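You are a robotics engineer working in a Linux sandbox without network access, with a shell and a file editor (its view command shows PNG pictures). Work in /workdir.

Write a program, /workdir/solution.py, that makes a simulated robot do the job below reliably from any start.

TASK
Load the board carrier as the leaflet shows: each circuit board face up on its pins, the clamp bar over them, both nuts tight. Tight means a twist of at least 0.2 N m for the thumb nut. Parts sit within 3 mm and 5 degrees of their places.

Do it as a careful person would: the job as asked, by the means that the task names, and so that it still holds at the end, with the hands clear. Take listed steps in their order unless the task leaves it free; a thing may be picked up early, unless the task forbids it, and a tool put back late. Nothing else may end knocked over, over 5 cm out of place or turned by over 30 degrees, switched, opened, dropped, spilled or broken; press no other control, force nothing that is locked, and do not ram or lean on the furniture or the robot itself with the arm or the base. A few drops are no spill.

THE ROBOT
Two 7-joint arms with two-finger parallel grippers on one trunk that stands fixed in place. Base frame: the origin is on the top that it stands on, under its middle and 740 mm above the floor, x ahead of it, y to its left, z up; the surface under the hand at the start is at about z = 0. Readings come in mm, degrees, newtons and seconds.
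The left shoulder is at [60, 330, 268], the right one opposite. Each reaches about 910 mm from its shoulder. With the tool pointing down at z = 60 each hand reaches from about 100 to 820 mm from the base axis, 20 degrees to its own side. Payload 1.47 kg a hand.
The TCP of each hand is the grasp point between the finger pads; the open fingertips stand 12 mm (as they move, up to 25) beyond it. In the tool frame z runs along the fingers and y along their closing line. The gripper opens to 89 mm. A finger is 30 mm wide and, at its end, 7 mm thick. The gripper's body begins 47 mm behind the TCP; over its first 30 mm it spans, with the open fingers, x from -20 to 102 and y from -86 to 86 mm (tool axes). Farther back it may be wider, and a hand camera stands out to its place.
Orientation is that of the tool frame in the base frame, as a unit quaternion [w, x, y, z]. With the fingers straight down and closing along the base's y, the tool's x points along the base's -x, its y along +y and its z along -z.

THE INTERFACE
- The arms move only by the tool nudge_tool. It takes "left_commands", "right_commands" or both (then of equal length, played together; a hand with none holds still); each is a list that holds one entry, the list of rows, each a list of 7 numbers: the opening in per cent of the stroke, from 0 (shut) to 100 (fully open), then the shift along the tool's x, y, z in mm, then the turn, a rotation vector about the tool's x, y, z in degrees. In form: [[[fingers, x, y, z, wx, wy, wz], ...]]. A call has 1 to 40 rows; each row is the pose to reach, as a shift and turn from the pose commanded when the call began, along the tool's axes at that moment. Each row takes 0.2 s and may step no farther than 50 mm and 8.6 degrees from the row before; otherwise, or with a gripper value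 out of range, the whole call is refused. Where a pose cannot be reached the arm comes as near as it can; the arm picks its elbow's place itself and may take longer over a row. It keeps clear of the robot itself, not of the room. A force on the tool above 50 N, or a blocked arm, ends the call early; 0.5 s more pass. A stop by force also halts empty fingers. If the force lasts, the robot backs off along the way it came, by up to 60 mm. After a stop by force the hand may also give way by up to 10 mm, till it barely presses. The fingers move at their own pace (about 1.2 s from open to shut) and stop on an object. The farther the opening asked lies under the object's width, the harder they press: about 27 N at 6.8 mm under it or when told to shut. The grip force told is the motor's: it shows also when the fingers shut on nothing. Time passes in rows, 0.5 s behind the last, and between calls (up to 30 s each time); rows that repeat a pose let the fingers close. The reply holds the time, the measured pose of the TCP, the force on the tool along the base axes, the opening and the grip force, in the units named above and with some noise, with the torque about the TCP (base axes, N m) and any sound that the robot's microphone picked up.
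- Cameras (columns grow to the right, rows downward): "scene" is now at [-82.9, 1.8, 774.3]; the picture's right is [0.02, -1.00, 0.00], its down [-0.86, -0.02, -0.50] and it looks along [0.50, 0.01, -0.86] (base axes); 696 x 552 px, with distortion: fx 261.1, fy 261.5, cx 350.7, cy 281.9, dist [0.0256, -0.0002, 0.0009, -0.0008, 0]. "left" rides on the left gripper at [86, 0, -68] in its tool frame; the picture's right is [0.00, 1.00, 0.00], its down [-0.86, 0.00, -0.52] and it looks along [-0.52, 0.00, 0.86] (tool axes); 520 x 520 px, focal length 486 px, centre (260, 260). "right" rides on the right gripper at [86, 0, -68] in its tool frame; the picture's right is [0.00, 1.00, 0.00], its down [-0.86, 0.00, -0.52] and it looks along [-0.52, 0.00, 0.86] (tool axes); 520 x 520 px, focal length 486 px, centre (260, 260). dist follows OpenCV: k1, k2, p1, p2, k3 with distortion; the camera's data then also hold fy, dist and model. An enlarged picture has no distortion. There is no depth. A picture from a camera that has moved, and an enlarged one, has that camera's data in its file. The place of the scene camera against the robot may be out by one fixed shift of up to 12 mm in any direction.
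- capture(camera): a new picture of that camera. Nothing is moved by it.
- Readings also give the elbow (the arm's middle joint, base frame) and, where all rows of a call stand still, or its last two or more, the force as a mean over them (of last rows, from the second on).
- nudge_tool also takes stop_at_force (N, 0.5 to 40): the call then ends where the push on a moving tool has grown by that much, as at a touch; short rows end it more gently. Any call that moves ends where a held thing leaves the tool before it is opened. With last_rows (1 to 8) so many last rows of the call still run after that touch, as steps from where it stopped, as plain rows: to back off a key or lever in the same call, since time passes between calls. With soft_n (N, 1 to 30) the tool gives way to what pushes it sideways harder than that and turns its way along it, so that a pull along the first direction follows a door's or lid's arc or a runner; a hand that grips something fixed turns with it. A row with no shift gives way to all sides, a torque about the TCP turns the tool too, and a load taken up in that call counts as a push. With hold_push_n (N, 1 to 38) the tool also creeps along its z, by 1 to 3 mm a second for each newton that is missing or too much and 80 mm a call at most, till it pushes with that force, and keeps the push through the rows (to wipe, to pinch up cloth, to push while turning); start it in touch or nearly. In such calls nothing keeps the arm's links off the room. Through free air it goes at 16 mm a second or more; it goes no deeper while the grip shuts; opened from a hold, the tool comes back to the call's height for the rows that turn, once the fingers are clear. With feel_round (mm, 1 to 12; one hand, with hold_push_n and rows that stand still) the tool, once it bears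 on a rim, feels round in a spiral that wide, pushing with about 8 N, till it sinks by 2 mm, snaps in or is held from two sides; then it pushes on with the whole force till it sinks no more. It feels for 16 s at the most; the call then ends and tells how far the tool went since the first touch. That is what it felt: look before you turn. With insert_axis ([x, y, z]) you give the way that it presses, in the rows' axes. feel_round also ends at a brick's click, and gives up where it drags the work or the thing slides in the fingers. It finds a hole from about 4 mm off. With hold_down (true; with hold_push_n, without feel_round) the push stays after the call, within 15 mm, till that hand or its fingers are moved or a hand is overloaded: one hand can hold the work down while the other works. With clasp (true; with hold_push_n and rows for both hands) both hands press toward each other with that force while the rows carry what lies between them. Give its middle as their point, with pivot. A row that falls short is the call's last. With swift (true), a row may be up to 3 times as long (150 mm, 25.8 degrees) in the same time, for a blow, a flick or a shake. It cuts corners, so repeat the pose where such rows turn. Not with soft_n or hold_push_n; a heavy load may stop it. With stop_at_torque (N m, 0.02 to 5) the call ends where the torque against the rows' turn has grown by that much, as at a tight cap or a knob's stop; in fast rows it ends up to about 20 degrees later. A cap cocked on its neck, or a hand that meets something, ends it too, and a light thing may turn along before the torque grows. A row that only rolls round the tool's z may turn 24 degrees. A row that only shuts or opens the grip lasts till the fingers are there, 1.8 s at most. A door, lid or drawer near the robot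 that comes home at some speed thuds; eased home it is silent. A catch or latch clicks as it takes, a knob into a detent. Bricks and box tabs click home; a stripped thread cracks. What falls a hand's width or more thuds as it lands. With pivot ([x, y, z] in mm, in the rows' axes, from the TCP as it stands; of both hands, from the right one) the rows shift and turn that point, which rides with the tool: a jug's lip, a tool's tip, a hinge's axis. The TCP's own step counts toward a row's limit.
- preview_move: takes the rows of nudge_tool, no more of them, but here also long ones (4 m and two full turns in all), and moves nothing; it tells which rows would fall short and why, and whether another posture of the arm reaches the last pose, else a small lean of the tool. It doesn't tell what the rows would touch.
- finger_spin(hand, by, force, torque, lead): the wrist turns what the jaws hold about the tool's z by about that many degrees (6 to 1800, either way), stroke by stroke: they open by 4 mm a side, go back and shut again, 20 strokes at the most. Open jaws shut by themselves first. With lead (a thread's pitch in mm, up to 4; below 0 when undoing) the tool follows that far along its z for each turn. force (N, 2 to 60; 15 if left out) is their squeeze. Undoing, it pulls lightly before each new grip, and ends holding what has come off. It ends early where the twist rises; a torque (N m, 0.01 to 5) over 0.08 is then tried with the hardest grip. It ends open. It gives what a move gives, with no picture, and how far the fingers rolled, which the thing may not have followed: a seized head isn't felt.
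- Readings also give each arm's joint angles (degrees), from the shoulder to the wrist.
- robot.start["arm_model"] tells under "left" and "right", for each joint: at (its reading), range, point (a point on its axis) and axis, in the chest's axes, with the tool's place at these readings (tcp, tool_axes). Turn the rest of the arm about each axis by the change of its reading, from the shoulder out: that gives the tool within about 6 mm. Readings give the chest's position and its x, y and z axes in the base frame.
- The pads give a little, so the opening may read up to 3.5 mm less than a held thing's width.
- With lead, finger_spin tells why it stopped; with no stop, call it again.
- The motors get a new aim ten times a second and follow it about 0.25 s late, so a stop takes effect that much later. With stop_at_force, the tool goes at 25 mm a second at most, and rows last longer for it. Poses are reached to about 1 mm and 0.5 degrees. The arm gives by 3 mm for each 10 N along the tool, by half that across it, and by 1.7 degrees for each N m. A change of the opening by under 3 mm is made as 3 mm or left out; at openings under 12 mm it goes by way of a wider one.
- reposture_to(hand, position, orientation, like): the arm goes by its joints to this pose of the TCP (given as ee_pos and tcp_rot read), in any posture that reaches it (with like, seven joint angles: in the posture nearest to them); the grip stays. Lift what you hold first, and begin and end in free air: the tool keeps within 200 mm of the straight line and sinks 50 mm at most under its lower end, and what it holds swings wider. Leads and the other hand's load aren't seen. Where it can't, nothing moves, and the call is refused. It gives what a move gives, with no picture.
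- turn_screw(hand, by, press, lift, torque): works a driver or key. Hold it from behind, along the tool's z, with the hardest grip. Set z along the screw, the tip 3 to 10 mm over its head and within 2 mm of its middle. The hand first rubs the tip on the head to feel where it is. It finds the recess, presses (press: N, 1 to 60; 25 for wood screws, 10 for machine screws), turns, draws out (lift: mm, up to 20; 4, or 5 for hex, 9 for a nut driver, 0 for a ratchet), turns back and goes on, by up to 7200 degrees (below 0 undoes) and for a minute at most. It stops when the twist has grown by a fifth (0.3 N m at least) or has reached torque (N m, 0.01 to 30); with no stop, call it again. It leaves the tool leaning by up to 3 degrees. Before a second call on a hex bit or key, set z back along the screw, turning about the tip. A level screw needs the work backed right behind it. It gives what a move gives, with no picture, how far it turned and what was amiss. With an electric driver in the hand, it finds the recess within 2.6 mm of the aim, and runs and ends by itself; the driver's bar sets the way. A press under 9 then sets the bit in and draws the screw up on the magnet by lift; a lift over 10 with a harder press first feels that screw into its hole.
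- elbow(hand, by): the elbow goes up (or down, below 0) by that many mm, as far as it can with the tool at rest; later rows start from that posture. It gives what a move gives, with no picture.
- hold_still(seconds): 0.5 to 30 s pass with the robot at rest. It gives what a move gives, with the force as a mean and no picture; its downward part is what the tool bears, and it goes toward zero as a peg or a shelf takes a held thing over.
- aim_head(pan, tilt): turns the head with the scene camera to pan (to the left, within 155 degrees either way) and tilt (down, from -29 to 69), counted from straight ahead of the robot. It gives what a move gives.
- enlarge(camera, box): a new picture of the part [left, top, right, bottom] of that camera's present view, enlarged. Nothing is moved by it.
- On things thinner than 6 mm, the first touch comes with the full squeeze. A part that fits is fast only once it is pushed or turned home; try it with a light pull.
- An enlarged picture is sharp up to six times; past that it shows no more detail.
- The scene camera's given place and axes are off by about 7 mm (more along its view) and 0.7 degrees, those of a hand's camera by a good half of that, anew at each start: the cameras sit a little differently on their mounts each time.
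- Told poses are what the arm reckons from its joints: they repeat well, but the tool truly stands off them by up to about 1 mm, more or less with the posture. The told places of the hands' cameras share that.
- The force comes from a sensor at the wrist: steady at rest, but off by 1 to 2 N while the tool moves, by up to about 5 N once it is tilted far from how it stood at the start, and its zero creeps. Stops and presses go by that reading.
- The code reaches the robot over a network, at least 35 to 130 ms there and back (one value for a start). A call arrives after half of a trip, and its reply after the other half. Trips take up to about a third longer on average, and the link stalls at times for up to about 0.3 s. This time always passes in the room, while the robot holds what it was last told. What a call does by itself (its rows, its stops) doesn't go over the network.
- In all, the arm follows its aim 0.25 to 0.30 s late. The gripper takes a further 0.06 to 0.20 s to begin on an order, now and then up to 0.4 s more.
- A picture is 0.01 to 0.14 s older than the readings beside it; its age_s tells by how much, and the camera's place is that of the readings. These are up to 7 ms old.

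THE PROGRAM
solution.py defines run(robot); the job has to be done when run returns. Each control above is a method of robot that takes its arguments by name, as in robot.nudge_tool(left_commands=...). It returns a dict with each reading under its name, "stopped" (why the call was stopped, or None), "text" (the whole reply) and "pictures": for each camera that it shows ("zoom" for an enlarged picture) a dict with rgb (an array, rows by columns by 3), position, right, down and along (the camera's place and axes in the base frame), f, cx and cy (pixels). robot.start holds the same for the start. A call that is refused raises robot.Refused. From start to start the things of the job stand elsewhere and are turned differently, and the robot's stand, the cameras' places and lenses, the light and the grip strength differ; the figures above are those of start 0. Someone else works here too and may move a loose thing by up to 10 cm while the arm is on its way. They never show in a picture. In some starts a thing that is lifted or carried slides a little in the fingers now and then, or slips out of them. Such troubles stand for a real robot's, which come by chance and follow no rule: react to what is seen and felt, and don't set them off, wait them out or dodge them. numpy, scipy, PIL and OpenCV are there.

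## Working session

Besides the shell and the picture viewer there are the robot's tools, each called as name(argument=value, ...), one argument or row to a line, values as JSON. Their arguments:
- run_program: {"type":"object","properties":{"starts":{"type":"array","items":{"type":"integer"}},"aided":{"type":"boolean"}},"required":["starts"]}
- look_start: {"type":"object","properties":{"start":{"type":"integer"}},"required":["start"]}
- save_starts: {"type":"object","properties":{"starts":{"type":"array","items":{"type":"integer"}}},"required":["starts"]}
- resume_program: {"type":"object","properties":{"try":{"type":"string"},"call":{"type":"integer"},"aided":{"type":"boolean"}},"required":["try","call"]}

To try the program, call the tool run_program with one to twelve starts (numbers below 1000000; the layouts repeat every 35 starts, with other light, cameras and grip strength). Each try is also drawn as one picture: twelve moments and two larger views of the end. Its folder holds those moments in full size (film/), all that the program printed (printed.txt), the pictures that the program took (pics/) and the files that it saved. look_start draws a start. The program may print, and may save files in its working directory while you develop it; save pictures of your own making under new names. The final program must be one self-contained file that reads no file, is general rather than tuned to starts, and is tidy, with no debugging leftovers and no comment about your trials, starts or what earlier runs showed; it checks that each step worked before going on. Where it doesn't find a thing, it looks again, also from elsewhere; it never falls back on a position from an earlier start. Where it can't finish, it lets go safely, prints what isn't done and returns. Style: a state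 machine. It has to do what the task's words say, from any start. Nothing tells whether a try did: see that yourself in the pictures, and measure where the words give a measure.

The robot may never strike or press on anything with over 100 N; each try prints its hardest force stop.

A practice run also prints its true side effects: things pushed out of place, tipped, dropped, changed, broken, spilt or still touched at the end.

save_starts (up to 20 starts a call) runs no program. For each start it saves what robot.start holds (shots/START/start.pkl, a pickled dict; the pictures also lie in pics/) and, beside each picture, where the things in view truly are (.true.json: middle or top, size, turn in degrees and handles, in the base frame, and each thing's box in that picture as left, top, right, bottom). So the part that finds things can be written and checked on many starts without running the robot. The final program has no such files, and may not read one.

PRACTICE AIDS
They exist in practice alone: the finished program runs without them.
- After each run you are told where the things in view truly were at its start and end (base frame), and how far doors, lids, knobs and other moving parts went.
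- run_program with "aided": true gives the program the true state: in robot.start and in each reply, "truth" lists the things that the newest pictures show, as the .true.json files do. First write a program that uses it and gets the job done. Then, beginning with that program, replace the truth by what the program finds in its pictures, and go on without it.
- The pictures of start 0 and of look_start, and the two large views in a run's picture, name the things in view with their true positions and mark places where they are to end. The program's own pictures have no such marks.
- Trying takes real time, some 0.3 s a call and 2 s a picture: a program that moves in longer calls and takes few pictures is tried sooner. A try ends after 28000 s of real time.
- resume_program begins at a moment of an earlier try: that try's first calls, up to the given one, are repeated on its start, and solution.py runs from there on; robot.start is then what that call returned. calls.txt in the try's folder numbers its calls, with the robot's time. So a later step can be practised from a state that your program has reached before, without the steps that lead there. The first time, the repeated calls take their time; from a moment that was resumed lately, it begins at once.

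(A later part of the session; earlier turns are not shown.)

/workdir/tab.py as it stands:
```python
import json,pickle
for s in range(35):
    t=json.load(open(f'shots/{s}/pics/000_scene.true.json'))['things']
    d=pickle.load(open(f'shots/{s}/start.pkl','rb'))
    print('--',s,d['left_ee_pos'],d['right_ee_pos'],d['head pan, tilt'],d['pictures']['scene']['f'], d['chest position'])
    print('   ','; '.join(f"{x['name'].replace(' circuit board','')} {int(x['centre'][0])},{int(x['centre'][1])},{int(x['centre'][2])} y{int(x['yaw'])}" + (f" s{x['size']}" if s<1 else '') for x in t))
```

```bash
cd /workdir; cat dev/p2.py
```

```text
# ---------------------------------------------------------------- seeing

# How far a fit may take a thing from where it is expected: shift and turn along the base axes.
LEVEL = np.array([20, 20, 0.02, 0.01, 0.01, 20])
RESTING = np.array([20, 20, 0.7, 0.1, 0.1, 20])
ANYHOW = np.array([20, 20, 8, 12, 12, 20])


class View:
    """A picture, its camera's pose, and the parts of it that are hidden."""

    def __init__(self, picture, correction=np.eye(4)):
        told = np.eye(4)
        axes = np.c_[picture['right'], picture['down'], picture['along']]
        told[:3, :3], told[:3, 3] = Rotation.from_matrix(axes).as_matrix(), picture['position']
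        self.told, self.camera = told, told @ correction
        self.focal = np.array([picture['f'], picture.get('fy', picture['f'])])
        self.centre = np.array([picture['cx'], picture['cy']]) - 0.5
        self.lens = picture.get('dist')
        rgb = cv2.GaussianBlur(np.asarray(picture['rgb'], np.float32), (0, 0), 0.7)
        self.channels = [rgb[..., 1].copy(), rgb[..., 0] - 1.6 * rgb[..., 1], rgb[..., 0].copy()]
        self.clear = np.zeros(rgb.shape[:2], np.uint8)
        self.clear[3:-3, 3:-3] = 1

    def project(self, points):
        local = (points - self.camera[:3, 3]) @ self.camera[:3, :3]
        flat = local[..., :2] / np.maximum(local[..., 2:], 1.0)
        if self.lens is not None:
            k1, k2, p1, p2, k3 = self.lens
            x, y = np.moveaxis(np.clip(flat, -2.5, 2.5), -1, 0)
            r2 = x * x + y * y
            gain = 1 + k1 * r2 + k2 * r2 ** 2 + k3 * r2 ** 3
            flat = np.stack([x * gain + 2 * p1 * x * y + p2 * (r2 + 2 * x * x),
                             y * gain + p1 * (r2 + 2 * y * y) + 2 * p2 * x * y], -1)
        return flat * self.focal + self.centre

    def hide(self, corners):
        """Ignore from now on what lies behind the convex body with these corners."""
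        pixels = np.clip(self.project(corners), -5000, 5000).astype(np.int32)
        cv2.fillConvexPoly(self.clear, cv2.convexHull(pixels), 0)

    def shows(self, points):
        pixels = np.round(self.project(points)).astype(int)
        columns = np.clip(pixels[..., 0], 0, self.clear.shape[1] - 1)
        return self.clear[np.clip(pixels[..., 1], 0, self.clear.shape[0] - 1), columns] > 0

    def from_above(self, channel, points):
        """The channel's values at a grid of points, and which of them are in view."""
        pixels = self.project(points).astype(np.float32)
        rows, columns = pixels.shape[0] // 2, pixels.shape[1] // 2
        stride = np.linalg.norm(pixels[rows, columns] - pixels[rows, columns - 1])
        image = cv2.GaussianBlur(self.channels[channel], (0, 0), float(np.clip(stride / 2.5, 0.3, 6)))
        return (cv2.remap(image, pixels, None, cv2.INTER_LINEAR, borderMode=cv2.BORDER_REPLICATE),
                cv2.remap(self.clear, pixels, None, cv2.INTER_NEAREST))

    def match(self, rows, pose, reach):
        """Look for each edge sample within `reach` mm of where the pose puts it.

        Gives, for the samples in view: their places, the pixels that they move across their edge
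        for each mm, how many pixels away the edge is, and whether one was there at all.
        """
        points = carry(pose, rows[:, PLACE])
        outward = rows[:, OUTWARD] @ pose[:3, :2].T
        facing = np.einsum('ij,ij->i', self.camera[:3, 3] - points, outward) > 0
        points = points - np.outer(facing * rows[:, WALL], pose[:3, 2])
        pixels = self.project(points)
        slopes = np.stack([self.project(points + 0.1 * axis) - pixels for axis in np.eye(3)], -1) * 10
        along = np.einsum('ijk,ik->ij', slopes, np.cross(pose[:3, 2], outward))
        along /= np.linalg.norm(along, axis=1, keepdims=True) + 1e-9
        across = along[:, ::-1] * (1, -1)
        rate = np.einsum('ij,ijk->ik', across, slopes)
        scale = np.einsum('ij,ij->i', rate, outward)
        way = (np.sign(scale) * rows[:, SIGN])[:, None]
        across, rate, scale = across * way, rate * way, np.abs(scale)
        use = self.shows(points) & (rows[:, LIMIT] >= reach) & (rows[:, LIMIT] * scale > 1.6)
        rows, points, pixels, along, across, rate, scale = (
            a[use] for a in (rows, points, pixels, along, across, rate, scale))

        radius = np.clip(reach * scale, 1.5, 45)
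        steps = np.arange(-2 * np.ceil(radius.max(initial=2)) - 2, 2 * np.ceil(radius.max(initial=2)) + 3) / 2
        profile = np.zeros((len(rows), len(steps)))
        for channel, image in enumerate(self.channels):
            mine = rows[:, CHANNEL] == channel
            for aside in (-1, 0, 1) if mine.any() else ():
                at = (pixels[mine] + aside * along[mine])[:, None] + steps[:, None] * across[mine, None]
                profile[mine] += map_coordinates(image, [at[..., 1], at[..., 0]], order=1, mode='nearest') / 3
        rise, steps = profile[:, 2:] - profile[:, :-2], steps[1:-1]
        before, here, after = rise[:, :-2], rise[:, 1:-1], rise[:, 2:]
        distance = np.abs(steps[1:-1]) / radius[:, None]
        peaks = (here >= before) & (here > after) & (distance <= 1) & (here > rows[:, [CONTRAST]] / 2)
        best = np.arange(len(rows)), np.argmax(peaks * here * (1 - 0.5 * distance ** 2), axis=1)
        bend = np.minimum(before[best] - 2 * here[best] + after[best], -1e-6)
        offset = steps[1:-1][best[1]] + np.clip(0.25 * (before[best] - after[best]) / bend, -0.5, 0.5)
        return points, rate, offset, peaks[best]


def motion_rates(points, rate, pivot):
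    """How the edges move in the picture with a shift and a turn about the pivot."""
    return np.c_[rate, np.radians(np.cross(points - pivot, rate))]


def robust_step(rates, offsets, spread, so_far):
    """The step that best explains the offsets, unmoved by strays and held back by `spread`."""
    step, prior = np.zeros(rates.shape[1]), 1 / np.square(spread)
    for _ in range(5):
        misses = offsets - rates @ step
        width = max(0.5, 1.5 * np.median(np.abs(misses)))
        weights = 1 / (width ** 2 + misses ** 2)
        step = np.linalg.solve((rates.T * weights) @ rates + np.diag(prior),
                               (rates.T * weights) @ offsets - prior * so_far)
    return step


def reaches(first):
    return [first] + [r for r in (9, 6, 4, 2.5, 1.8, 1.25, 0.85, 0.7) if r < first]


@dataclass
class Sighting:
    pose: np.ndarray
    score: float    # the share of the edges in view that lie where they should
    seen: float     # the share of all edges that are in view


def judge(shape, pose, views):
    good = count = 0
    for view in views:
        _, _, offsets, found = view.match(shape.edges, pose, 0.7)
        good, count = good + np.sum(found & (np.abs(offsets) < 1.5)), count + len(found)
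    points = carry(pose, shape.edges[:, PLACE])
    seen = np.any([view.shows(points) for view in views], axis=0).mean()
    return Sighting(pose, good / max(count, 1), float(seen))


def fit(shape, pose, views, spread, reach=4.0):
    """Move a pose until the shape's edges lie on those in the views."""
    total = np.zeros(6)
    for distance in reaches(reach):
        rates, offsets = [], []
        for view in views:
            points, rate, offset, found = view.match(shape.edges, pose, distance)
            rates.append(motion_rates(points[found], rate[found], pose[:3, 3]))
            offsets.append(offset[found])
        if sum(map(len, offsets)) < 10:
            return Sighting(pose, 0.0, 0.0)
        step = robust_step(np.vstack(rates), np.concatenate(offsets), spread, total)
        pose, total = stepped(pose, step), total + step
    return judge(shape, pose, views)


def calibrate(shape, pose, views, spread, mount_spread, wobble):
    """Fit a thing's pose and the mounting error of the camera that took all the views.

    `wobble` is how much each view's told pose may be out besides. Gives the sighting and the
    correction, which multiplies the camera's told pose from the right.
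    """
    spread = np.r_[spread, mount_spread, np.tile(wobble, len(views))]
    total = np.zeros(len(spread))

    def correction(step):
        return stepped(np.eye(4), step)

    for distance in reaches(10.0):
        rates, offsets = [], []
        for index, view in enumerate(views):
            points, rate, offset, found = view.match(shape.edges, pose, distance)
            points, rate, axes = points[found], rate[found], view.camera[:3, :3]
            block = np.zeros((len(points), len(spread)))
            block[:, :6] = motion_rates(points, rate, pose[:3, 3])
            block[:, 6:12] = -motion_rates((points - view.camera[:3, 3]) @ axes, rate @ axes, 0)
            block[:, 12 + 6 * index:18 + 6 * index] = block[:, 6:12]
            rates.append(block)
            offsets.append(offset[found])
        if sum(map(len, offsets)) < 30:
            return Sighting(pose, 0.0, 0.0), np.eye(4)
        step = robust_step(np.vstack(rates), np.concatenate(offsets), spread, total)
        pose, total = stepped(pose, step[:6]), total + step
        for view, own in zip(views, total[12:].reshape(-1, 6)):
            view.camera = view.told @ correction(total[6:12] + own)
    return judge(shape, pose, views), correction(total[6:12])


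def grid(region, z, grain):
    """Points over the region (x from, x to, y from, y to); columns run along x, rows along y."""
    x, y = np.meshgrid(np.arange(region[0], region[1], grain), np.arange(region[2], region[3], grain))
    return np.stack([x, y, np.full(x.shape, z)], -1)


def around(pose, radius):
    x, y = pose[:2, 3]
    return x - radius, x + radius, y - radius, y + radius


def edge_directions(views, channel, points):
    """The direction of the edges at a grid of points, with a length up to 1 for strong ones."""
    total, count = np.zeros(points.shape[:2] + (2,), np.float32), 0
    for view in views:
        image, clear = view.from_above(channel, points)
        clear = cv2.erode(clear, np.ones((3, 3)))[..., None]
        slope = np.stack(np.gradient(cv2.GaussianBlur(image, (0, 0), 0.8))[::-1], -1)
        total += clear * slope / (np.linalg.norm(slope, axis=-1, keepdims=True) + 7)
        count = count + clear
    return cv2.GaussianBlur(total / np.maximum(count, 1), (0, 0), 0.8)


def guesses(shape, views, region, z, count, yaws=None):
    """The level poses in the region at which the shape's edges match the views best."""
    rows, grain = shape.edges[shape.edges[:, LIMIT] > 5], shape.grain
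    half = int(np.linalg.norm(rows[:, :2], axis=1).max() / grain) + 2
    points = grid(np.add(region, np.array([-1, 1, -1, 1]) * half * grain), z, grain)
    channels = sorted(set(rows[:, CHANNEL].astype(int)))
    field = np.concatenate([edge_directions(views, channel, points) for channel in channels], -1)
    if yaws is None:
        yaws = np.arange(0, max(shape.period, 1), min(6.0, 190 / half))
    scores = []
    for yaw in yaws:
        spun = placed(rows, pose_at(yaw=yaw))
        cells = np.round(spun[:, :2] / grain).astype(int) + half
        template = np.zeros((2 * half + 1, 2 * half + 1, field.shape[2]), np.float32)
        for axis in (0, 1):
            layer = 2 * np.searchsorted(channels, rows[:, CHANNEL]) + axis
            np.add.at(template, (cells[:, 1], cells[:, 0], layer), spun[:, 3 + axis] * rows[:, SIGN])
        scores.append(cv2.matchTemplate(field, template, cv2.TM_CCORR) / len(rows))
    best, which = np.max(scores, axis=0), np.argmax(scores, axis=0)
    peaks = np.argwhere((best == maximum_filter(best, 11)) & (best > 0.08))
    peaks = sorted(map(tuple, peaks), key=lambda cell: -best[cell])[:count]
    return [pose_at(*points[row + half, column + half], yaws[which[row, column]]) for row, column in peaks]


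def search(shape, views, region, z, spread=LEVEL, count=3, yaws=None):
    """Sightings of a shape in a region, the best first."""
    starts = guesses(shape, views, region, z, count, yaws)
    if shape.period == 360:
        starts += [start @ pose_at(yaw=180) for start in starts]
    found = [fit(shape, start, views, spread, 6.0) for start in starts]
    distinct = []
    for sighting in sorted(found, key=lambda s: -s.score * min(1.0, s.seen + 0.3)):
        if all(apart(sighting.pose, other.pose) > 15 for other in distinct):
            distinct.append(sighting)
    return distinct


def find_leaflet(view, region):
    """The leaflet's pose, from the middle of its lower edge; None if it isn't seen."""
    foot = Shape(LEAFLET.edges[LEAFLET.edges[:, 1] < 45], grain=3.0)
    starts = guesses(foot, [view], region, 0.0, 8, np.arange(-135, -44, 1.5))
    found = [fit(LEAFLET, start @ turned([LEAFLET_RISE, 0, 0]), [view],
                 np.array([30, 30, 2, 1, 1, 10]), 20.0) for start in starts]
    best = max(found, key=lambda s: s.score, default=None)
    return best.pose if best and best.score > 0.55 else None


def find_bench_edge(view):
    """The y of the bench's left edge, where the cabinet stands; None if it isn't seen."""
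    points = grid((400, 720, 420, 860), 0.0, 2.0)
    image, _ = view.from_above(GREEN, points)
    fall = -np.median(np.gradient(np.log(cv2.GaussianBlur(image, (0, 0), 1.5) + 10), axis=0), axis=1)
    clear = np.flatnonzero(fall > max(0.025, 0.6 * fall.max()))
    return float(points[clear[0], 0, 1]) if len(clear) else None
```

```bash
cd /workdir; cat dev/k0.py; cat dev/lib0.py; cat solution.py | head -80; nproc; free -g
```

```text
def spin(axis, degrees):
    return Rot.from_rotvec(np.asarray(axis, float) * np.radians(degrees)).as_matrix()

def wrap(a):
    return (a + 180.0) % 360.0 - 180.0

class Chain:
    def __init__(self, model, chest):
        self.range = np.array(model['range'], float)
        self.points = np.array(model['point'], float) + chest
        self.axes = np.array([a / np.linalg.norm(a) for a in np.array(model['axis'], float)])
        self.tcp, self.tool = np.array(model['tcp']) + chest, np.array(model['tool_axes']).T
        self.tcp, self.tool, self.points, self.axes = self.forward(-np.array(model['at']))
        self.sign = np.sign(self.axes[np.arange(7), [2, 1, 2, 1, 2, 1, 2]])

    def forward(self, q):
        R, t, points, axes = np.eye(3), np.zeros(3), [], []
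        for a, p, angle in zip(self.axes, self.points, q):
            points.append(R @ p + t); axes.append(R @ a)
            step = spin(a, angle)
            t, R = R @ (p - step @ p) + t, R @ step
        return R @ self.tcp + t, R @ self.tool, np.array(points), np.array(axes)

    def inverse(self, p, R, last):
        S, E, W, F = self.points[[0, 3, 4, 6]]
        G = R @ self.tool.T
        G6 = G @ spin(self.axes[6], -last)
        wrist = p + G @ (F - self.tcp) + G6 @ (W - F)
        s = G6.T @ (S - wrist)
        up, fore = S - E, W - E
        c = (up @ up + fore @ fore - s @ s) / (2 * np.linalg.norm(up) * np.linalg.norm(fore))
        if abs(c) > 1: return []
        bend = np.degrees(np.arctan2(up[0], up[2]) - np.arctan2(fore[0], fore[2]) - np.arccos(c)) % 360
        m = Ry(-bend) @ up - fore
        if abs(s[1]) > abs(m[0]): return []
        out = []
        a = np.degrees(np.arcsin(-s[1] / m[0]))
        for j5 in (a, wrap(180 - a)):
            k = Rz(-j5) @ m
            j6 = wrap(np.degrees(np.arctan2(k[0], k[2]) - np.arctan2(s[0], s[2])))
            T = G6 @ (Ry(bend) @ Rz(j5) @ Ry(j6)).T
            for side in (1, -1):
                j = np.degrees([np.arctan2(side * T[1, 2], side * T[0, 2]), side * np.arccos(np.clip(T[2, 2], -1, 1)), np.arctan2(side * T[2, 1], -side * T[2, 0])])
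                q = np.r_[np.r_[j, bend, j5, j6] * self.sign[:6], last]
                if np.all(q > self.range[:, 0] + 3) and np.all(q < self.range[:, 1] - 3): out.append(q)
        return out
import numpy as np, cv2, pickle, time
from scipy.spatial.transform import Rotation as Rot

def quat_R(q): return Rot.from_quat([q[1],q[2],q[3],q[0]]).as_matrix()
def R_quat(R):
    q=Rot.from_matrix(R).as_quat(); return [float(q[3]),float(q[0]),float(q[1]),float(q[2])]
DOWN=np.diag([-1.,1.,-1.])
def Rz(d): return Rot.from_euler('z',d,degrees=True).as_matrix()
def Ry(d): return Rot.from_euler('y',d,degrees=True).as_matrix()
def down(yaw,pitch=0): return Rz(yaw)@DOWN@Ry(pitch)

class Bot:
    def __init__(s,robot):
        s.r=robot; s.last=robot.start; s.grip={'left':100,'right':100}; s.n=0; s.truth=robot.start.get('truth')
    def pose(s,h): return np.array(s.last[h+'_ee_pos'],float),quat_R(s.last[h+'_tcp_rot'])
    def call(s,name,**k):
        r=getattr(s.r,name)(**k)
        if 'left_ee_pos' in r: s.last=r
        return r
    def move(s,h,p,R=None,grip=None,step=40,astep=8,hold=1,**k):
        p0,R0=s.pose(h)
        if R is None: R=R0
        if grip is not None: s.grip[h]=grip
        d=R0.T@(np.array(p,float)-p0); w=Rot.from_matrix(R0.T@R).as_rotvec(degrees=True)
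        n=max(1,int(np.ceil(max(np.linalg.norm(d)/step,np.linalg.norm(w)/astep))))
        rows=[[s.grip[h]]+[float(x) for x in np.r_[d*i/n,w*i/n]] for i in range(1,n+1)]
        rows+=[rows[-1]]*hold
        r=s.call('nudge_tool',**{h+'_commands':[rows]},**k)
        p1,R1=s.pose(h)
        print(h,'to',np.round(p,1),'err',np.round(p1-p,1),np.round(Rot.from_matrix(R1@R.T).as_rotvec(degrees=True),2),'F',r[h+'_ft_force'],'open',r[h+'_opening'],'j',r[h+'_joint angles'],r['stopped'],list(r.get('pictures',{})),r['clock'])
        return r
    def snap(s,cam,name,box=None):
        r=s.r.capture(camera=cam) if box is None else s.r.enlarge(camera=cam,box=box)
        pic=r['pictures'][cam if box is None else 'zoom']
        pickle.dump(dict(pic=pic,truth=r.get('truth'),state={k:v for k,v in s.last.items() if k!='pictures'}),open(name+'.pkl','wb'))
        cv2.imwrite(name+'.png',np.ascontiguousarray(pic['rgb'][...,::-1]))
        return pic
import numpy as np, cv2, pickle, time
from scipy.spatial.transform import Rotation as Rot

def quat_R(q): return Rot.from_quat([q[1],q[2],q[3],q[0]]).as_matrix()
def R_quat(R):
    q=Rot.from_matrix(R).as_quat(); return [float(q[3]),float(q[0]),float(q[1]),float(q[2])]
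DOWN=np.diag([-1.,1.,-1.])
def Rz(d): return Rot.from_euler('z',d,degrees=True).as_matrix()
def Ry(d): return Rot.from_euler('y',d,degrees=True).as_matrix()
def down(yaw,pitch=0): return Rz(yaw)@DOWN@Ry(pitch)

class Bot:
    def __init__(s,robot):
        s.r=robot; s.last=robot.start; s.grip={'left':100,'right':100}; s.n=0; s.truth=robot.start.get('truth')
    def pose(s,h): return np.array(s.last[h+'_ee_pos'],float),quat_R(s.last[h+'_tcp_rot'])
    def call(s,name,**k):
        r=getattr(s.r,name)(**k)
        if 'left_ee_pos' in r: s.last=r
        return r
    def move(s,h,p,R=None,grip=None,step=40,astep=8,hold=1,**k):
        p0,R0=s.pose(h)
        if R is None: R=R0
        if grip is not None: s.grip[h]=grip
        d=R0.T@(np.array(p,float)-p0); w=Rot.from_matrix(R0.T@R).as_rotvec(degrees=True)
        n=max(1,int(np.ceil(max(np.linalg.norm(d)/step,np.linalg.norm(w)/astep))))
        rows=[[s.grip[h]]+[float(x) for x in np.r_[d*i/n,w*i/n]] for i in range(1,n+1)]
        rows+=[rows[-1]]*hold
        r=s.call('nudge_tool',**{h+'_commands':[rows]},**k)
        p1,R1=s.pose(h)
        print(h,'to',np.round(p,1),'err',np.round(p1-p,1),np.round(Rot.from_matrix(R1@R.T).as_rotvec(degrees=True),2),'F',r[h+'_ft_force'],'open',r[h+'_opening'],'j',r[h+'_joint angles'],r['stopped'],list(r.get('pictures',{})),r['clock'])
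        return r
    def snap(s,cam,name,box=None):
        r=s.r.capture(camera=cam) if box is None else s.r.enlarge(camera=cam,box=box)
        pic=r['pictures'][cam if box is None else 'zoom']
        pickle.dump(dict(pic=pic,truth=r.get('truth'),state={k:v for k,v in s.last.items() if k!='pictures'}),open(name+'.pkl','wb'))
        cv2.imwrite(name+'.png',np.ascontiguousarray(pic['rgb'][...,::-1]))
        return pic
def spin(axis, degrees):
    return Rot.from_rotvec(np.asarray(axis, float) * np.radians(degrees)).as_matrix()

def wrap(a):
    return (a + 180.0) % 360.0 - 180.0

class Chain:
    def __init__(self, model, chest):
        self.range = np.array(model['range'], float)
        self.points = np.array(model['point'], float) + chest
        self.axes = np.array([a / np.linalg.norm(a) for a in np.array(model['axis'], float)])
        self.tcp, self.tool = np.array(model['tcp']) + chest, np.array(model['tool_axes']).T
        self.tcp, self.tool, self.points, self.axes = self.forward(-np.array(model['at']))
        self.sign = np.sign(self.axes[np.arange(7), [2, 1, 2, 1, 2, 1, 2]])

    def forward(self, q):
        R, t, points, axes = np.eye(3), np.zeros(3), [], []
        for a, p, angle in zip(self.axes, self.points, q):
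            points.append(R @ p + t); axes.append(R @ a)
            step = spin(a, angle)
            t, R = R @ (p - step @ p) + t, R @ step
        return R @ self.tcp + t, R @ self.tool, np.array(points), np.array(axes)

    def inverse(self, p, R, last):
        S, E, W, F = self.points[[0, 3, 4, 6]]
        G = R @ self.tool.T
        G6 = G @ spin(self.axes[6], -last)
        wrist = p + G @ (F - self.tcp) + G6 @ (W - F)
        s = G6.T @ (S - wrist)
        up, fore = S - E, W - E
        c = (up @ up + fore @ fore - s @ s) / (2 * np.linalg.norm(up) * np.linalg.norm(fore))
        if abs(c) > 1: return []
        bend = np.degrees(np.arctan2(up[0], up[2]) - np.arctan2(fore[0], fore[2]) - np.arccos(c)) % 360
        m = Ry(-bend) @ up - fore
        if abs(s[1]) > abs(m[0]): return []
        out = []
        a = np.degrees(np.arcsin(-s[1] / m[0]))
        for j5 in (a, wrap(180 - a)):
            k = Rz(-j5) @ m
            j6 = wrap(np.degrees(np.arctan2(k[0], k[2]) - np.arctan2(s[0], s[2])))
            T = G6 @ (Ry(bend) @ Rz(j5) @ Ry(j6)).T
            for side in (1, -1):
                j = np.degrees([np.arctan2(side * T[1, 2], side * T[0, 2]), side * np.arccos(np.clip(T[2, 2], -1, 1)), np.arctan2(side * T[2, 1], -side * T[2, 0])])
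2
               total        used        free      shared  buff/cache   available
Mem:               3           0           3           0           0           3
Swap:              0           0           0
```

```bash
cd /workdir; python tab.py; sed -n 80,140p solution.py; cat shots/2/pics/000_scene.true.json | head -c 3000
```

```text
-- 0 [445.0, 126.7, 249.2] [417.4, -199.7, 246.7] [1.3, 59.8] 261.1 [0.1, -0.0, 268.0]
    board carrier 325,-30,20 y-81 s[320.0, 184.0, 41.0]; narrow 352,340,16 y-68 s[34.0, 72.0, 2.0]; large 384,-288,16 y-117 s[50.0, 72.0, 2.0]; small 263,305,16 y-68 s[34.0, 50.0, 2.0]; square 383,262,16 y-68 s[50.0, 50.0, 2.0]; square 469,-331,16 y63 s[50.0, 50.0, 2.0]; narrow 345,-362,16 y63 s[34.0, 72.0, 2.0]; large 294,227,16 y112 s[50.0, 72.0, 2.0]; small 431,-406,16 y63 s[34.0, 50.0, 2.0]; clamp bar 473,-31,6 y-91 s[320.0, 28.0, 12.0]; thumb nut 532,242,9 y94 s[27.0, 27.0, 18.0]; thumb nut 523,-158,9 y-129 s[27.0, 27.0, 18.0]; board rest 407,-347,8 y-117 s[170.0, 190.0, 15.0]; board rest 323,284,8 y-68 s[170.0, 190.0, 15.0]; leaflet 662,-39,133 y-91 s[420.0, 193.0, 265.0]
-- 1 [382.4, 81.5, 302.3] [422.3, -190.5, 297.2] [-6.4, 60.5] 310.8 [-0.0, 0.0, 267.9]
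    board carrier 303,-35,20 y77; narrow 381,338,16 y-86; large 211,-280,16 y-91; small 285,331,16 y-86; square 387,254,16 y-86; square 307,-283,16 y89; narrow 209,-364,16 y89; large 291,247,16 y94; small 305,-367,16 y89; clamp bar 463,-53,6 y-89; thumb nut 516,-99,9 y78; thumb nut 498,-366,9 y175; board rest 258,-323,8 y-91; leaflet 668,1,133 y-91; board rest 336,293,8 y-86
-- 2 [366.5, 137.7, 315.6] [417.4, -200.0, 272.6] [-3.0, 61.4] 337.2 [-0.1, -0.0, 267.9]
    board carrier 292,-9,20 y-92; narrow 332,302,16 y-90; large 186,-331,16 y-59; small 236,302,16 y-90; square 332,218,16 y-90; square 269,-282,16 y121; narrow 229,-403,16 y121; large 236,218,16 y90; small 312,-354,16 y121; clamp bar 472,-97,6 y89; thumb nut 348,413,9 y153; thumb nut 441,-294,9 y113; leaflet 615,-39,133 y-91; board rest 284,260,8 y-90; board rest 249,-343,8 y-59
-- 3 [447.7, 117.9, 280.2] [409.9, -276.7, 257.0] [-16.5, 57.9] 318.9 [0.0, -0.1, 267.9]
    board carrier 273,-31,20 y-97; narrow 459,322,16 y-84; large 203,-283,16 y-105; small 364,312,16 y-84; square 468,239,16 y-84; square 295,-308,16 y75; narrow 181,-364,16 y75; large 373,228,16 y96; small 273,-389,16 y75; clamp bar 461,-122,6 y-94; thumb nut 513,81,9 y-126; thumb nut 527,-342,9 y161; board rest 238,-336,8 y-105; board rest 416,275,8 y-84; leaflet 669,-37,133 y-90
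-- 4 [391.7, 507.3, 302.7] [459.9, 49.1, 242.8] [14.1, 60.3] 350.7 [-0.2, 0.0, 268.0]
    board carrier 291,187,20 y-87; narrow 433,544,16 y-91; large 203,-67,16 y-124; small 337,546,16 y-91; square 431,460,16 y-91; square 282,-122,16 y56; narrow 155,-137,16 y56; large 335,462,16 y89; small 234,-191,16 y56; clamp bar 463,208,6 y-90; thumb nut 619,403,9 y15; thumb nut 504,-28,9 y18; leaflet 662,52,133 y-89; board rest 384,503,8 y-91; board rest 219,-129,8 y-124
-- 5 [488.7, 439.3, 261.3] [381.3, -88.0, 286.7] [3.5, 63.7] 336.4 [-0.0, 0.0, 268.0]
    board carrier 212,84,20 y88; narrow 486,409,16 y-99; large 321,-187,16 y-82; small 391,423,16 y-99; square 474,326,16 y-99; square 416,-173,16 y98; narrow 332,-270,16 y98; large 379,340,16 y81; small 428,-256,16 y98; clamp bar 420,81,6 y-114; thumb nut 158,346,9 y-32; thumb nut 228,-154,9 y15; board rest 433,374,8 y-99; board rest 374,-221,8 y-82; leaflet 625,45,133 y-87
-- 6 [430.0, 170.0, 246.5] [433.7, -162.6, 258.6] [-1.1, 64.4] 348.3 [0.2, -0.1, 268.0]
    board carrier 263,35,20 y146; narrow 410,352,16 y-112; large 276,-205,16 y-94; small 321,389,16 y-112; square 378,275,16 y-112; square 371,-212,16 y86; narrow 269,-288,16 y86; large 289,311,16 y68; small 365,-296,16 y86; clamp bar 489,-78,6 y87; thumb nut 134,236,9 y-3; thumb nut 291,-395,9 y40; board rest 320,-250,8 y-94; leaflet 636,28,133 y-90; board rest 349,332,8 y-112
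-- 7 [381.8, 261.7, 333.9] [456.0, -81.9, 275.7] [7.5, 63.4] 344.4 [0.0, -0.0, 268.1]
    board carrier 257,96,20 y153; narrow 382,402,16 y-90; large 259,-200,16 y-70; small 286,402,16 y-90; square 382,318,16 y-90; square 349,-167,16 y110; narrow 287,-279,16 y110; large 286,318,16 y90; small 377,-246,16 y110; clamp bar 490,94,6 y-86; thumb nut 538,372,9 y33; thumb nut 533,-221,9 y-178; leaflet 650,76,133 y-84; board rest 318,-223,8 y-70; board rest 334,360,8 y-90
-- 8 [395.2, 241.9, 296.8] [385.0, -72.9, 318.2] [4.1, 61.6] 313.9 [0.1, -0.1, 268.1]
    board carrier 285,35,20 y-97; narrow 308,400,16 y-87; large 211,-215,16 y-92; small 212,395,16 y-87; square 312,317,16 y-87; square 307,-219,16 y88; narrow 208,-299,16 y88; large 217,311,16 y93; small 304,-303,16 y88; clamp bar 431,64,6 y-88; thumb nut 492,301,9 y147; thumb nut 431,-185,9 y1; leaflet 586,12,133 y-87; board rest 262,356,8 y-87; board rest 257,-259,8 y-92
-- 9 [429.2, 173.4, 291.2] [428.0, -176.2, 252.0] [-1.9, 64.1] 343.8 [-0.1, -0.2, 268.1]
    board carrier 244,-58,20 y170; narrow 347,340,16 y-63; large 368,-267,16 y-90; small 262,297,16 y-63; square 385,265,16 y-63; square 464,-266,16 y90; narrow 369,-351,16 y90; large 299,222,16 y117; small 465,-350,16 y90; clamp bar 514,25,6 y-94; thumb nut 252,123,9 y137; thumb nut 267,-335,9 y-133; board rest 417,-309,8 y-90; leaflet 669,-42,133 y-90; board rest 323,281,8 y-63
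-- 10 [367.9, 524.8, 349.4] [461.8, 20.8, 345.9] [22.4, 62.3] 309.6 [-0.0, 0.1, 267.8]
    board carrier 272,141,20 y-3; narrow 362,507,16 y-89; large 195,-75,16 y-108; square 364,423,16 y-89; square 287,-104,16 y72; narrow 170,-155,16 y72; small 261,-184,16 y72; clamp bar 490,176,6 y-91; thumb nut 312,327,9 y-113; thumb nut 460,-52,9 y143; board rest 315,463,8 y-89; leaflet 634,203,133 y-87; board rest 228,-130,8 y-108
-- 11 [475.9, 264.7, 251.0] [442.7, -135.7, 285.2] [6.5, 62.0] 311.1 [-0.1, 0.0, 267.9]
    board carrier 296,80,20 y-86; narrow 405,399,16 y-86; large 348,-218,16 y-69; small 309,392,16 y-86; square 411,315,16 y-86; square 437,-183,16 y111; narrow 378,-296,16 y111; large 316,308,16 y94; small 468,-261,16 y111; clamp bar 495,86,6 y-81; thumb nut 336,501,9 y-63; thumb nut 153,-249,9 y-84; leaflet 659,162,133 y-93; board rest 360,353,8 y-86; board rest 408,-240,8 y-69
-- 12 [417.8, 199.8, 270.5] [372.2, -121.4, 313.6] [1.0, 59.0] 262.6 [0.2, -0.1, 267.9]
    board carrier 349,30,20 y-91; narrow 416,370,16 y-104; large 344,-227,16 y-122; small 322,393,16 y-104; square 396,288,16 y-104; square 426,-277,16 y58; narrow 300,-298,16 y58; large 302,311,16 y76; small 382,-348,16 y58; clamp bar 476,25,6 y-90; thumb nut 514,269,9 y112; thumb nut 524,-54,9 y-39; board rest 359,341,8 y-104; leaflet 655,25,133 y-90; board rest 363,-287,8 y-122
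-- 13 [474.3, 405.9, 247.9] [388.2, -51.7, 342.9] [8.4, 59.7] 354.1 [0.0, -0.0, 268.1]
    board carrier 326,88,20 y-89; narrow 441,450,16 y-67; large 389,-144,16 y-91; small 353,412,16 y-67; square 474,373,16 y-67; square 485,-146,16 y89; narrow 388,-228,16 y89; large 386,335,16 y113; small 484,-230,16 y89; clamp bar 458,80,6 y-90; thumb nut 253,336,9 y-66; thumb nut 520,-14,9 y179; board rest 413,393,8 y-67; board rest 437,-187,8 y-91; leaflet 659,118,133 y-90
-- 14 [391.3, 246.9, 342.5] [382.0, -85.8, 322.4] [4.3, 61.3] 359.6 [-0.1, 0.0, 268.1]
    board carrier 326,58,20 y-90; narrow 358,370,16 y-95; large 210,-228,16 y-68; small 263,379,16 y-95; square 350,286,16 y-95; square 299,-192,16 y112; narrow 241,-306,16 y112; large 255,295,16 y85; small 331,-270,16 y112; clamp bar 462,56,6 y95; thumb nut 512,383,9 y39; thumb nut 554,-186,9 y-46; board rest 307,333,8 y-95; leaflet 611,79,133 y-90; board rest 270,-249,8 y-68
-- 15 [374.6, 115.5, 333.5] [403.9, -226.8, 328.5] [2.2, 63.8] 302.6 [-0.0, -0.0, 268.0]
    board carrier 248,-21,20 y55; narrow 341,347,16 y-84; large 321,-268,16 y-94; small 245,337,16 y-84; square 349,263,16 y-84; square 417,-274,16 y86; narrow 316,-352,16 y86; large 254,254,16 y96; small 412,-358,16 y86; clamp bar 457,-21,6 y-90; thumb nut 522,-64,9 y-180; thumb nut 526,-304,9 y-41; board rest 367,-313,8 y-94; board rest 297,300,8 y-84; leaflet 658,-19,133 y-88
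-- 16 [445.9, 123.3, 277.8] [367.9, -134.7, 321.7] [-2.5, 60.6] 344.4 [-0.1, 0.1, 268.0]
    board carrier 245,-29,20 y86; narrow 284,342,16 y-72; large 321,-257,16 y-93; small 193,313,16 y-72; square 310,262,16 y-72; square 417,-262,16 y87; narrow 317,-341,16 y87; large 218,233,16 y108; small 413,-346,16 y87; clamp bar 467,19,6 y-90; thumb nut 624,269,9 y-138; thumb nut 544,-264,9 y18; leaflet 615,19,133 y-88; board rest 367,-301,8 y-93; board rest 251,287,8 y-72
-- 17 [368.8, 131.6, 344.0] [414.8, -281.4, 280.2] [-5.2, 60.3] 309.6 [-0.1, 0.2, 267.9]
    board carrier 282,-28,20 y-97; narrow 289,338,16 y-85; large 308,-276,16 y-115; small 193,329,16 y-85; square 296,254,16 y-85; square 396,-317,16 y65; narrow 273,-352,16 y65; large 201,246,16 y95; small 360,-393,16 y65; clamp bar 500,-122,6 y94; thumb nut 419,298,9 y15; thumb nut 573,-327,9 y153; board rest 334,-334,8 y-115; leaflet 641,-52,133 y-91; board rest 245,292,8 y-85
-- 18 [484.4, 420.4, 302.3] [389.4, -37.3, 276.4] [18.1, 62.3] 360.7 [0.0, -0.0, 268.0]
    board carrier 367,111,20 y80; narrow 331,445,16 y-116; large 312,-129,16 y-94; square 295,370,16 y-116; square 408,-135,16 y86; narrow 307,-213,16 y86; small 403,-219,16 y86; clamp bar 185,127,6 y-100; thumb nut 518,43,9 y-92; thumb nut 508,-179,9 y-144; board rest 357,-174,8 y-94; board rest 270,429,8 y-116; leaflet 663,134,133 y-89
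-- 19 [443.3, 227.8, 279.9] [371.9, -123.2, 309.4] [1.0, 61.7] 330.9 [0.0, -0.1, 268.1]
    board carrier 285,17,20 y-83; narrow 321,338,16 y-87; large 275,-217,16 y-88; small 225,333,16 y-87; square 326,255,16 y-87; square 371,-213,16 y92; narrow 278,-301,16 y92; large 230,249,16 y93; small 374,-297,16 y92; clamp bar 444,47,6 y-89; thumb nut 468,365,9 y3; thumb nut 277,-390,9 y22; board rest 275,294,8 y-87; board rest 325,-257,8 y-88; leaflet 607,-11,133 y-94
-- 20 [434.6, 158.6, 248.0] [393.6, -243.5, 321.2] [-4.0, 61.6] 326.2 [0.1, -0.0, 268.0]
    board carrier 320,-24,20 y-90; narrow 274,338,16 y-72; large 209,-308,16 y-87; small 183,308,16 y-72; square 300,258,16 y-72; square 304,-303,16 y93; narrow 213,-392,16 y93; large 209,228,16 y108; small 309,-387,16 y93; clamp bar 484,-34,6 y-99; thumb nut 437,305,9 y62; thumb nut 442,-381,9 y-41; leaflet 651,-21,133 y-94; board rest 241,283,8 y-72; board rest 259,-347,8 y-87
-- 21 [388.5, 52.5, 323.5] [402.0, -229.3, 324.3] [-0.8, 61.2] 263.6 [0.0, 0.1, 268.0]
    board carrier 257,-68,20 y76; narrow 332,268,16 y-100; large 236,-340,16 y-78; small 237,285,16 y-100; square 317,186,16 y-100; square 330,-320,16 y102; narrow 254,-422,16 y102; large 223,202,16 y80; small 348,-402,16 y102; clamp bar 430,-8,6 y-86; thumb nut 550,205,9 y-59; thumb nut 451,-359,9 y-148; leaflet 605,-75,133 y-90; board rest 292,-371,8 y-78; board rest 277,235,8 y-100
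-- 22 [444.7, 128.1, 285.6] [382.9, -260.4, 326.6] [0.9, 65.0] 271.3 [-0.0, -0.1, 268.0]
    board carrier 246,-35,20 y143; narrow 409,287,16 y-90; large 245,-286,16 y-96; small 313,287,16 y-90; square 409,203,16 y-90; square 340,-296,16 y84; narrow 236,-370,16 y84; large 313,203,16 y90; small 332,-379,16 y84; clamp bar 465,-31,6 y-88; thumb nut 353,393,9 y180; thumb nut 516,-248,9 y-174; leaflet 630,56,133 y-96; board rest 361,245,8 y-90; board rest 288,-333,8 y-96
-- 23 [454.4, 440.1, 329.5] [462.1, 29.2, 268.2] [16.8, 62.4] 303.0 [0.1, -0.1, 267.8]
    board carrier 302,113,20 y-95; narrow 326,456,16 y-77; large 214,-137,16 y-108; square 345,374,16 y-77; square 305,-166,16 y72; narrow 188,-217,16 y72; large 252,352,16 y103; small 279,-246,16 y72; clamp bar 462,274,6 y-86; thumb nut 519,325,9 y-102; thumb nut 448,45,9 y-175; leaflet 621,72,133 y-87; board rest 289,404,8 y-77; board rest 247,-192,8 y-108
-- 24 [453.8, 201.1, 309.1] [405.6, -222.3, 300.5] [1.3, 59.9] 294.9 [0.0, -0.0, 267.9]
    board carrier 266,-16,20 y90; narrow 294,332,16 y-85; large 274,-288,16 y-116; small 198,325,16 y-85; square 300,249,16 y-85; square 360,-329,16 y64; narrow 237,-363,16 y64; large 205,241,16 y95; small 324,-405,16 y64; clamp bar 450,52,6 y-94; thumb nut 549,244,9 y-26; thumb nut 459,-155,9 y-12; board rest 299,-346,8 y-116; leaflet 631,-77,133 y-97; board rest 249,287,8 y-85
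-- 25 [573.7, 66.0, 266.0] [450.5, -377.4, 305.8] [-7.3, 60.4] 327.6 [-0.1, -0.1, 268.0]
    board carrier 307,-75,20 y-76; narrow 374,259,16 y-94; large 205,-352,16 y-74; small 278,265,16 y-94; square 369,175,16 y-94; square 297,-326,16 y106; large 273,181,16 y86; small 320,-407,16 y106; clamp bar 501,-81,6 y-94; thumb nut 553,276,9 y141; thumb nut 500,-394,9 y113; leaflet 656,-175,133 y-88; board rest 262,-380,8 y-74; board rest 324,220,8 y-94
-- 26 [377.4, 104.0, 327.0] [353.7, -167.9, 324.5] [-15.6, 65.2] 338.5 [0.0, -0.0, 267.9]
    board carrier 254,-35,20 y-168; narrow 344,242,16 y-101; large 269,-229,16 y-97; small 250,260,16 y-101; square 328,159,16 y-101; square 364,-240,16 y83; narrow 259,-312,16 y83; large 234,178,16 y79; small 355,-324,16 y83; clamp bar 490,39,6 y101; thumb nut 475,258,9 y-164; board rest 312,-276,8 y-97; board rest 289,210,8 y-101; leaflet 663,54,133 y-91
-- 27 [395.4, 239.2, 304.9] [377.9, -104.9, 330.8] [7.3, 63.9] 317.5 [0.1, -0.1, 268.0]
    board carrier 273,43,20 y-8; narrow 394,442,16 y-87; large 316,-171,16 y-105; small 298,437,16 y-87; square 399,358,16 y-87; square 409,-196,16 y75; narrow 295,-253,16 y75; large 303,353,16 y93; small 388,-277,16 y75; clamp bar 476,75,6 y-90; thumb nut 273,254,9 y142; thumb nut 183,-159,9 y-24; board rest 349,398,8 y-87; board rest 352,-224,8 y-105; leaflet 638,-55,133 y-83
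-- 28 [453.4, 271.7, 280.6] [428.9, -174.9, 285.0] [1.0, 60.7] 282.3 [-0.0, 0.0, 268.0]
    board carrier 343,34,20 y-88; narrow 387,377,16 y-88; large 203,-255,16 y-73; small 291,373,16 y-88; square 390,293,16 y-88; square 295,-227,16 y107; narrow 228,-335,16 y107; large 294,289,16 y92; small 319,-307,16 y107; clamp bar 499,74,6 y-100; thumb nut 475,272,9 y105; thumb nut 200,23,9 y80; board rest 341,333,8 y-88; board rest 261,-281,8 y-73; leaflet 665,26,133 y-92
-- 29 [363.0, 146.2, 340.5] [353.9, -167.2, 336.3] [-4.6, 64.0] 361.9 [-0.1, -0.0, 267.9]
    board carrier 203,-30,20 y73; narrow 376,341,16 y-78; large 308,-290,16 y-113; small 282,321,16 y-78; square 394,259,16 y-78; square 396,-327,16 y67; narrow 275,-368,16 y67; large 300,239,16 y102; small 364,-405,16 y67; clamp bar 428,-7,6 y-79; thumb nut 536,-69,9 y-68; thumb nut 512,-210,9 y-63; board rest 338,290,8 y-78; board rest 336,-347,8 y-113; leaflet 667,-9,133 y-90
-- 30 [381.6, 261.2, 293.2] [389.1, -44.3, 336.9] [4.4, 60.7] 359.2 [-0.0, -0.0, 268.0]
    board carrier 337,72,20 y-88; narrow 359,387,16 y-119; large 231,-186,16 y-121; small 275,433,16 y-119; square 318,314,16 y-119; square 313,-235,16 y59; narrow 187,-258,16 y59; large 234,360,16 y61; small 270,-307,16 y59; clamp bar 471,11,6 y-87; thumb nut 478,387,9 y-140; thumb nut 596,-188,9 y81; board rest 297,374,8 y-119; leaflet 643,74,133 y-84; board rest 250,-246,8 y-121
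-- 31 [442.1, 403.7, 240.6] [387.4, -55.7, 297.3] [13.3, 64.0] 298.2 [0.1, -0.0, 268.1]
    board carrier 217,63,20 y-89; narrow 345,392,16 y-126; large 247,-188,16 y-105; square 296,324,16 y-126; square 339,-212,16 y75; narrow 225,-269,16 y75; small 318,-293,16 y75; clamp bar 426,75,6 y-90; thumb nut 365,228,9 y101; thumb nut 440,-201,9 y-126; board rest 282,386,8 y-126; leaflet 580,90,133 y-97; board rest 282,-240,8 y-105
-- 32 [464.3, 264.8, 255.9] [425.0, -184.3, 308.4] [1.7, 64.5] 274.7 [0.1, 0.1, 267.9]
    board carrier 216,25,20 y-110; narrow 367,357,16 y-87; large 321,-248,16 y-114; small 271,351,16 y-87; square 372,273,16 y-87; square 408,-287,16 y66; narrow 287,-325,16 y66; large 276,268,16 y93; small 374,-363,16 y66; clamp bar 501,-41,6 y89; thumb nut 157,350,9 y0; thumb nut 393,-62,9 y14; board rest 322,312,8 y-87; board rest 347,-306,8 y-114; leaflet 645,-29,133 y-89
-- 33 [375.3, 113.0, 296.6] [439.4, -275.8, 244.7] [-0.7, 62.2] 306.4 [0.2, 0.0, 267.9]
    board carrier 222,-26,20 y84; narrow 292,333,16 y-93; large 364,-307,16 y-90; small 196,339,16 y-93; square 287,249,16 y-93; square 460,-306,16 y90; narrow 365,-391,16 y90; large 192,255,16 y87; small 461,-390,16 y90; clamp bar 460,-44,6 y-90; thumb nut 442,329,9 y91; thumb nut 406,39,9 y-21; board rest 412,-349,8 y-90; leaflet 616,53,133 y-94; board rest 242,294,8 y-93
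-- 34 [410.8, 492.2, 310.1] [389.4, -42.6, 292.3] [9.0, 62.4] 264.8 [-0.1, 0.1, 267.9]
    board carrier 258,120,20 y-100; narrow 335,489,16 y-74; large 236,-118,16 y-90; square 358,409,16 y-74; square 332,-118,16 y90; narrow 236,-202,16 y90; large 266,382,16 y106; small 332,-202,16 y90; clamp bar 418,66,6 y-90; thumb nut 484,355,9 y46; thumb nut 417,-273,9 y-75; leaflet 577,3,133 y-95; board rest 284,-160,8 y-90; board rest 300,436,8 y-74
                j = np.degrees([np.arctan2(side * T[1, 2], side * T[0, 2]), side * np.arccos(np.clip(T[2, 2], -1, 1)), np.arctan2(side * T[2, 1], -side * T[2, 0])])
                q = np.r_[np.r_[j, bend, j5, j6] * self.sign[:6], last]
                if np.all(q > self.range[:, 0] + 3) and np.all(q < self.range[:, 1] - 3): out.append(q)
        return out
import sys
def run(robot):
    b=Bot(robot)
    C={h:Chain(robot.start['arm_model'][h],np.array(robot.start['chest position'])) for h in('left','right')}
    q=[80,0,-70,75,0,105,0]
    for h in C:
        p,R,_,_=C[h].forward(q)
        r=b.call('reposture_to',hand=h,position=[float(x) for x in p],orientation=R_quat(R),like=q)
        print(h,r[h+'_joint angles'],r['stopped'])
    robot.aim_head(pan=3,tilt=60)
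    pic=b.snap('scene','s')
    def proj(P):
        d=np.asarray(P,float)-pic['position']; z=d@pic['along']; return np.stack([pic['f']*(d@pic['right'])/z+pic['cx'],pic['f']*(d@pic['down'])/z+pic['cy']],-1)
    for i,y in enumerate((-330,40,410)):
        px=proj([(x,y+dy,0) for x in (60,700) for dy in(-210,210)])
        lo=np.maximum(px.min(0),0); hi=np.minimum(px.max(0),[696,552])
        b.snap('scene','t%d'%i,[int(v) for v in (*lo,*hi)])
{"time_s": 0.0, "things": [{"name": "board carrier", "centre": [292.0, -9.0, 20.0], "size": [320.0, 184.0, 41.0], "yaw": -92.0, "tilt": 0, "foot_top_z": [0.0, 41.0], "box": [279, 262, 411, 330]}, {"name": "narrow circuit board", "centre": [332.0, 302.0, 16.0], "size": [34.0, 72.0, 2.0], "yaw": -90.0, "tilt": 0, "foot_top_z": [15.0, 17.0], "box": [214, 271, 232, 297]}, {"name": "large circuit board", "centre": [186.0, -331.0, 16.0], "size": [50.0, 72.0, 2.0], "yaw": -59.0, "tilt": 0, "foot_top_z": [15.0, 17.0], "box": [463, 310, 499, 345]}, {"name": "small circuit board", "centre": [236.0, 302.0, 16.0], "size": [34.0, 50.0, 2.0], "yaw": -90.0, "tilt": 0, "foot_top_z": [15.0, 17.0], "box": [209, 309, 227, 329]}, {"name": "square circuit board", "centre": [332.0, 218.0, 16.0], "size": [50.0, 50.0, 2.0], "yaw": -90.0, "tilt": 0, "foot_top_z": [15.0, 17.0], "box": [245, 274, 267, 292]}, {"name": "square circuit board", "centre": [269.0, -282.0, 16.0], "size": [50.0, 50.0, 2.0], "yaw": 121.0, "tilt": 0, "foot_top_z": [15.0, 17.0], "box": [440, 285, 468, 310]}, {"name": "narrow circuit board", "centre": [229.0, -403.0, 16.0], "size": [34.0, 72.0, 2.0], "yaw": 121.0, "tilt": 0, "foot_top_z": [15.0, 17.0], "box": [491, 296, 522, 324]}, {"name": "large circuit board", "centre": [236.0, 218.0, 16.0], "size": [50.0, 72.0, 2.0], "yaw": 90.0, "tilt":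 0, "foot_top_z": [15.0, 17.0], "box": [240, 303, 264, 332]}, {"name": "small circuit board", "centre": [312.0, -354.0, 16.0], "size": [34.0, 50.0, 2.0], "yaw": 121.0, "tilt": 0, "foot_top_z": [15.0, 17.0], "box": [467, 271, 491, 292]}, {"name": "clamp bar", "centre": [472.0, -97.0, 6.0], "size": [320.0, 28.0, 12.0], "yaw": 89.0, "tilt": 0, "foot_top_z": [0.0, 12.0], "box": [317, 229, 432, 242]}, {"name": "thumb nut", "centre": [348.0, 413.0, 9.0], "size": [27.0, 27.0, 18.0], "yaw": 153.0, "tilt": 0, "foot_top_z": [0.0, 18.0], "box": [174, 275, 187, 287]}, {"name": "thumb nut", "centre": [441.0, -294.0, 9.0], "size": [27.0, 27.0, 18.0], "yaw": 113.0, "tilt": 0, "foot_top_z": [0.0, 18.0], "box": [440, 236, 452, 246]}, {"name": "leaflet", "centre": [615.0, -39.0, 133.0], "size": [420.0, 193.0, 265.0], "yaw": -91.0, "tilt": 0, "foot_top_z": [0.0, 265.0], "box": [266, 104, 433, 225]}, {"name": "board rest", "centre": [284.0, 260.0, 8.0], "size": [170.0, 190.0, 15.0], "yaw": -90.0, "tilt": 0, "foot_top_z": [0.0, 15.0], "box": [199, 269, 275, 341]}, {"name": "board rest", "centre": [249.0, -343.0, 8.0], "size": [170.0, 190.0, 15.0], "yaw": -59.0, "tilt": 0, "foot_top_z": [0.0, 15.0], "box": [427, 263, 529, 355]}]}
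```

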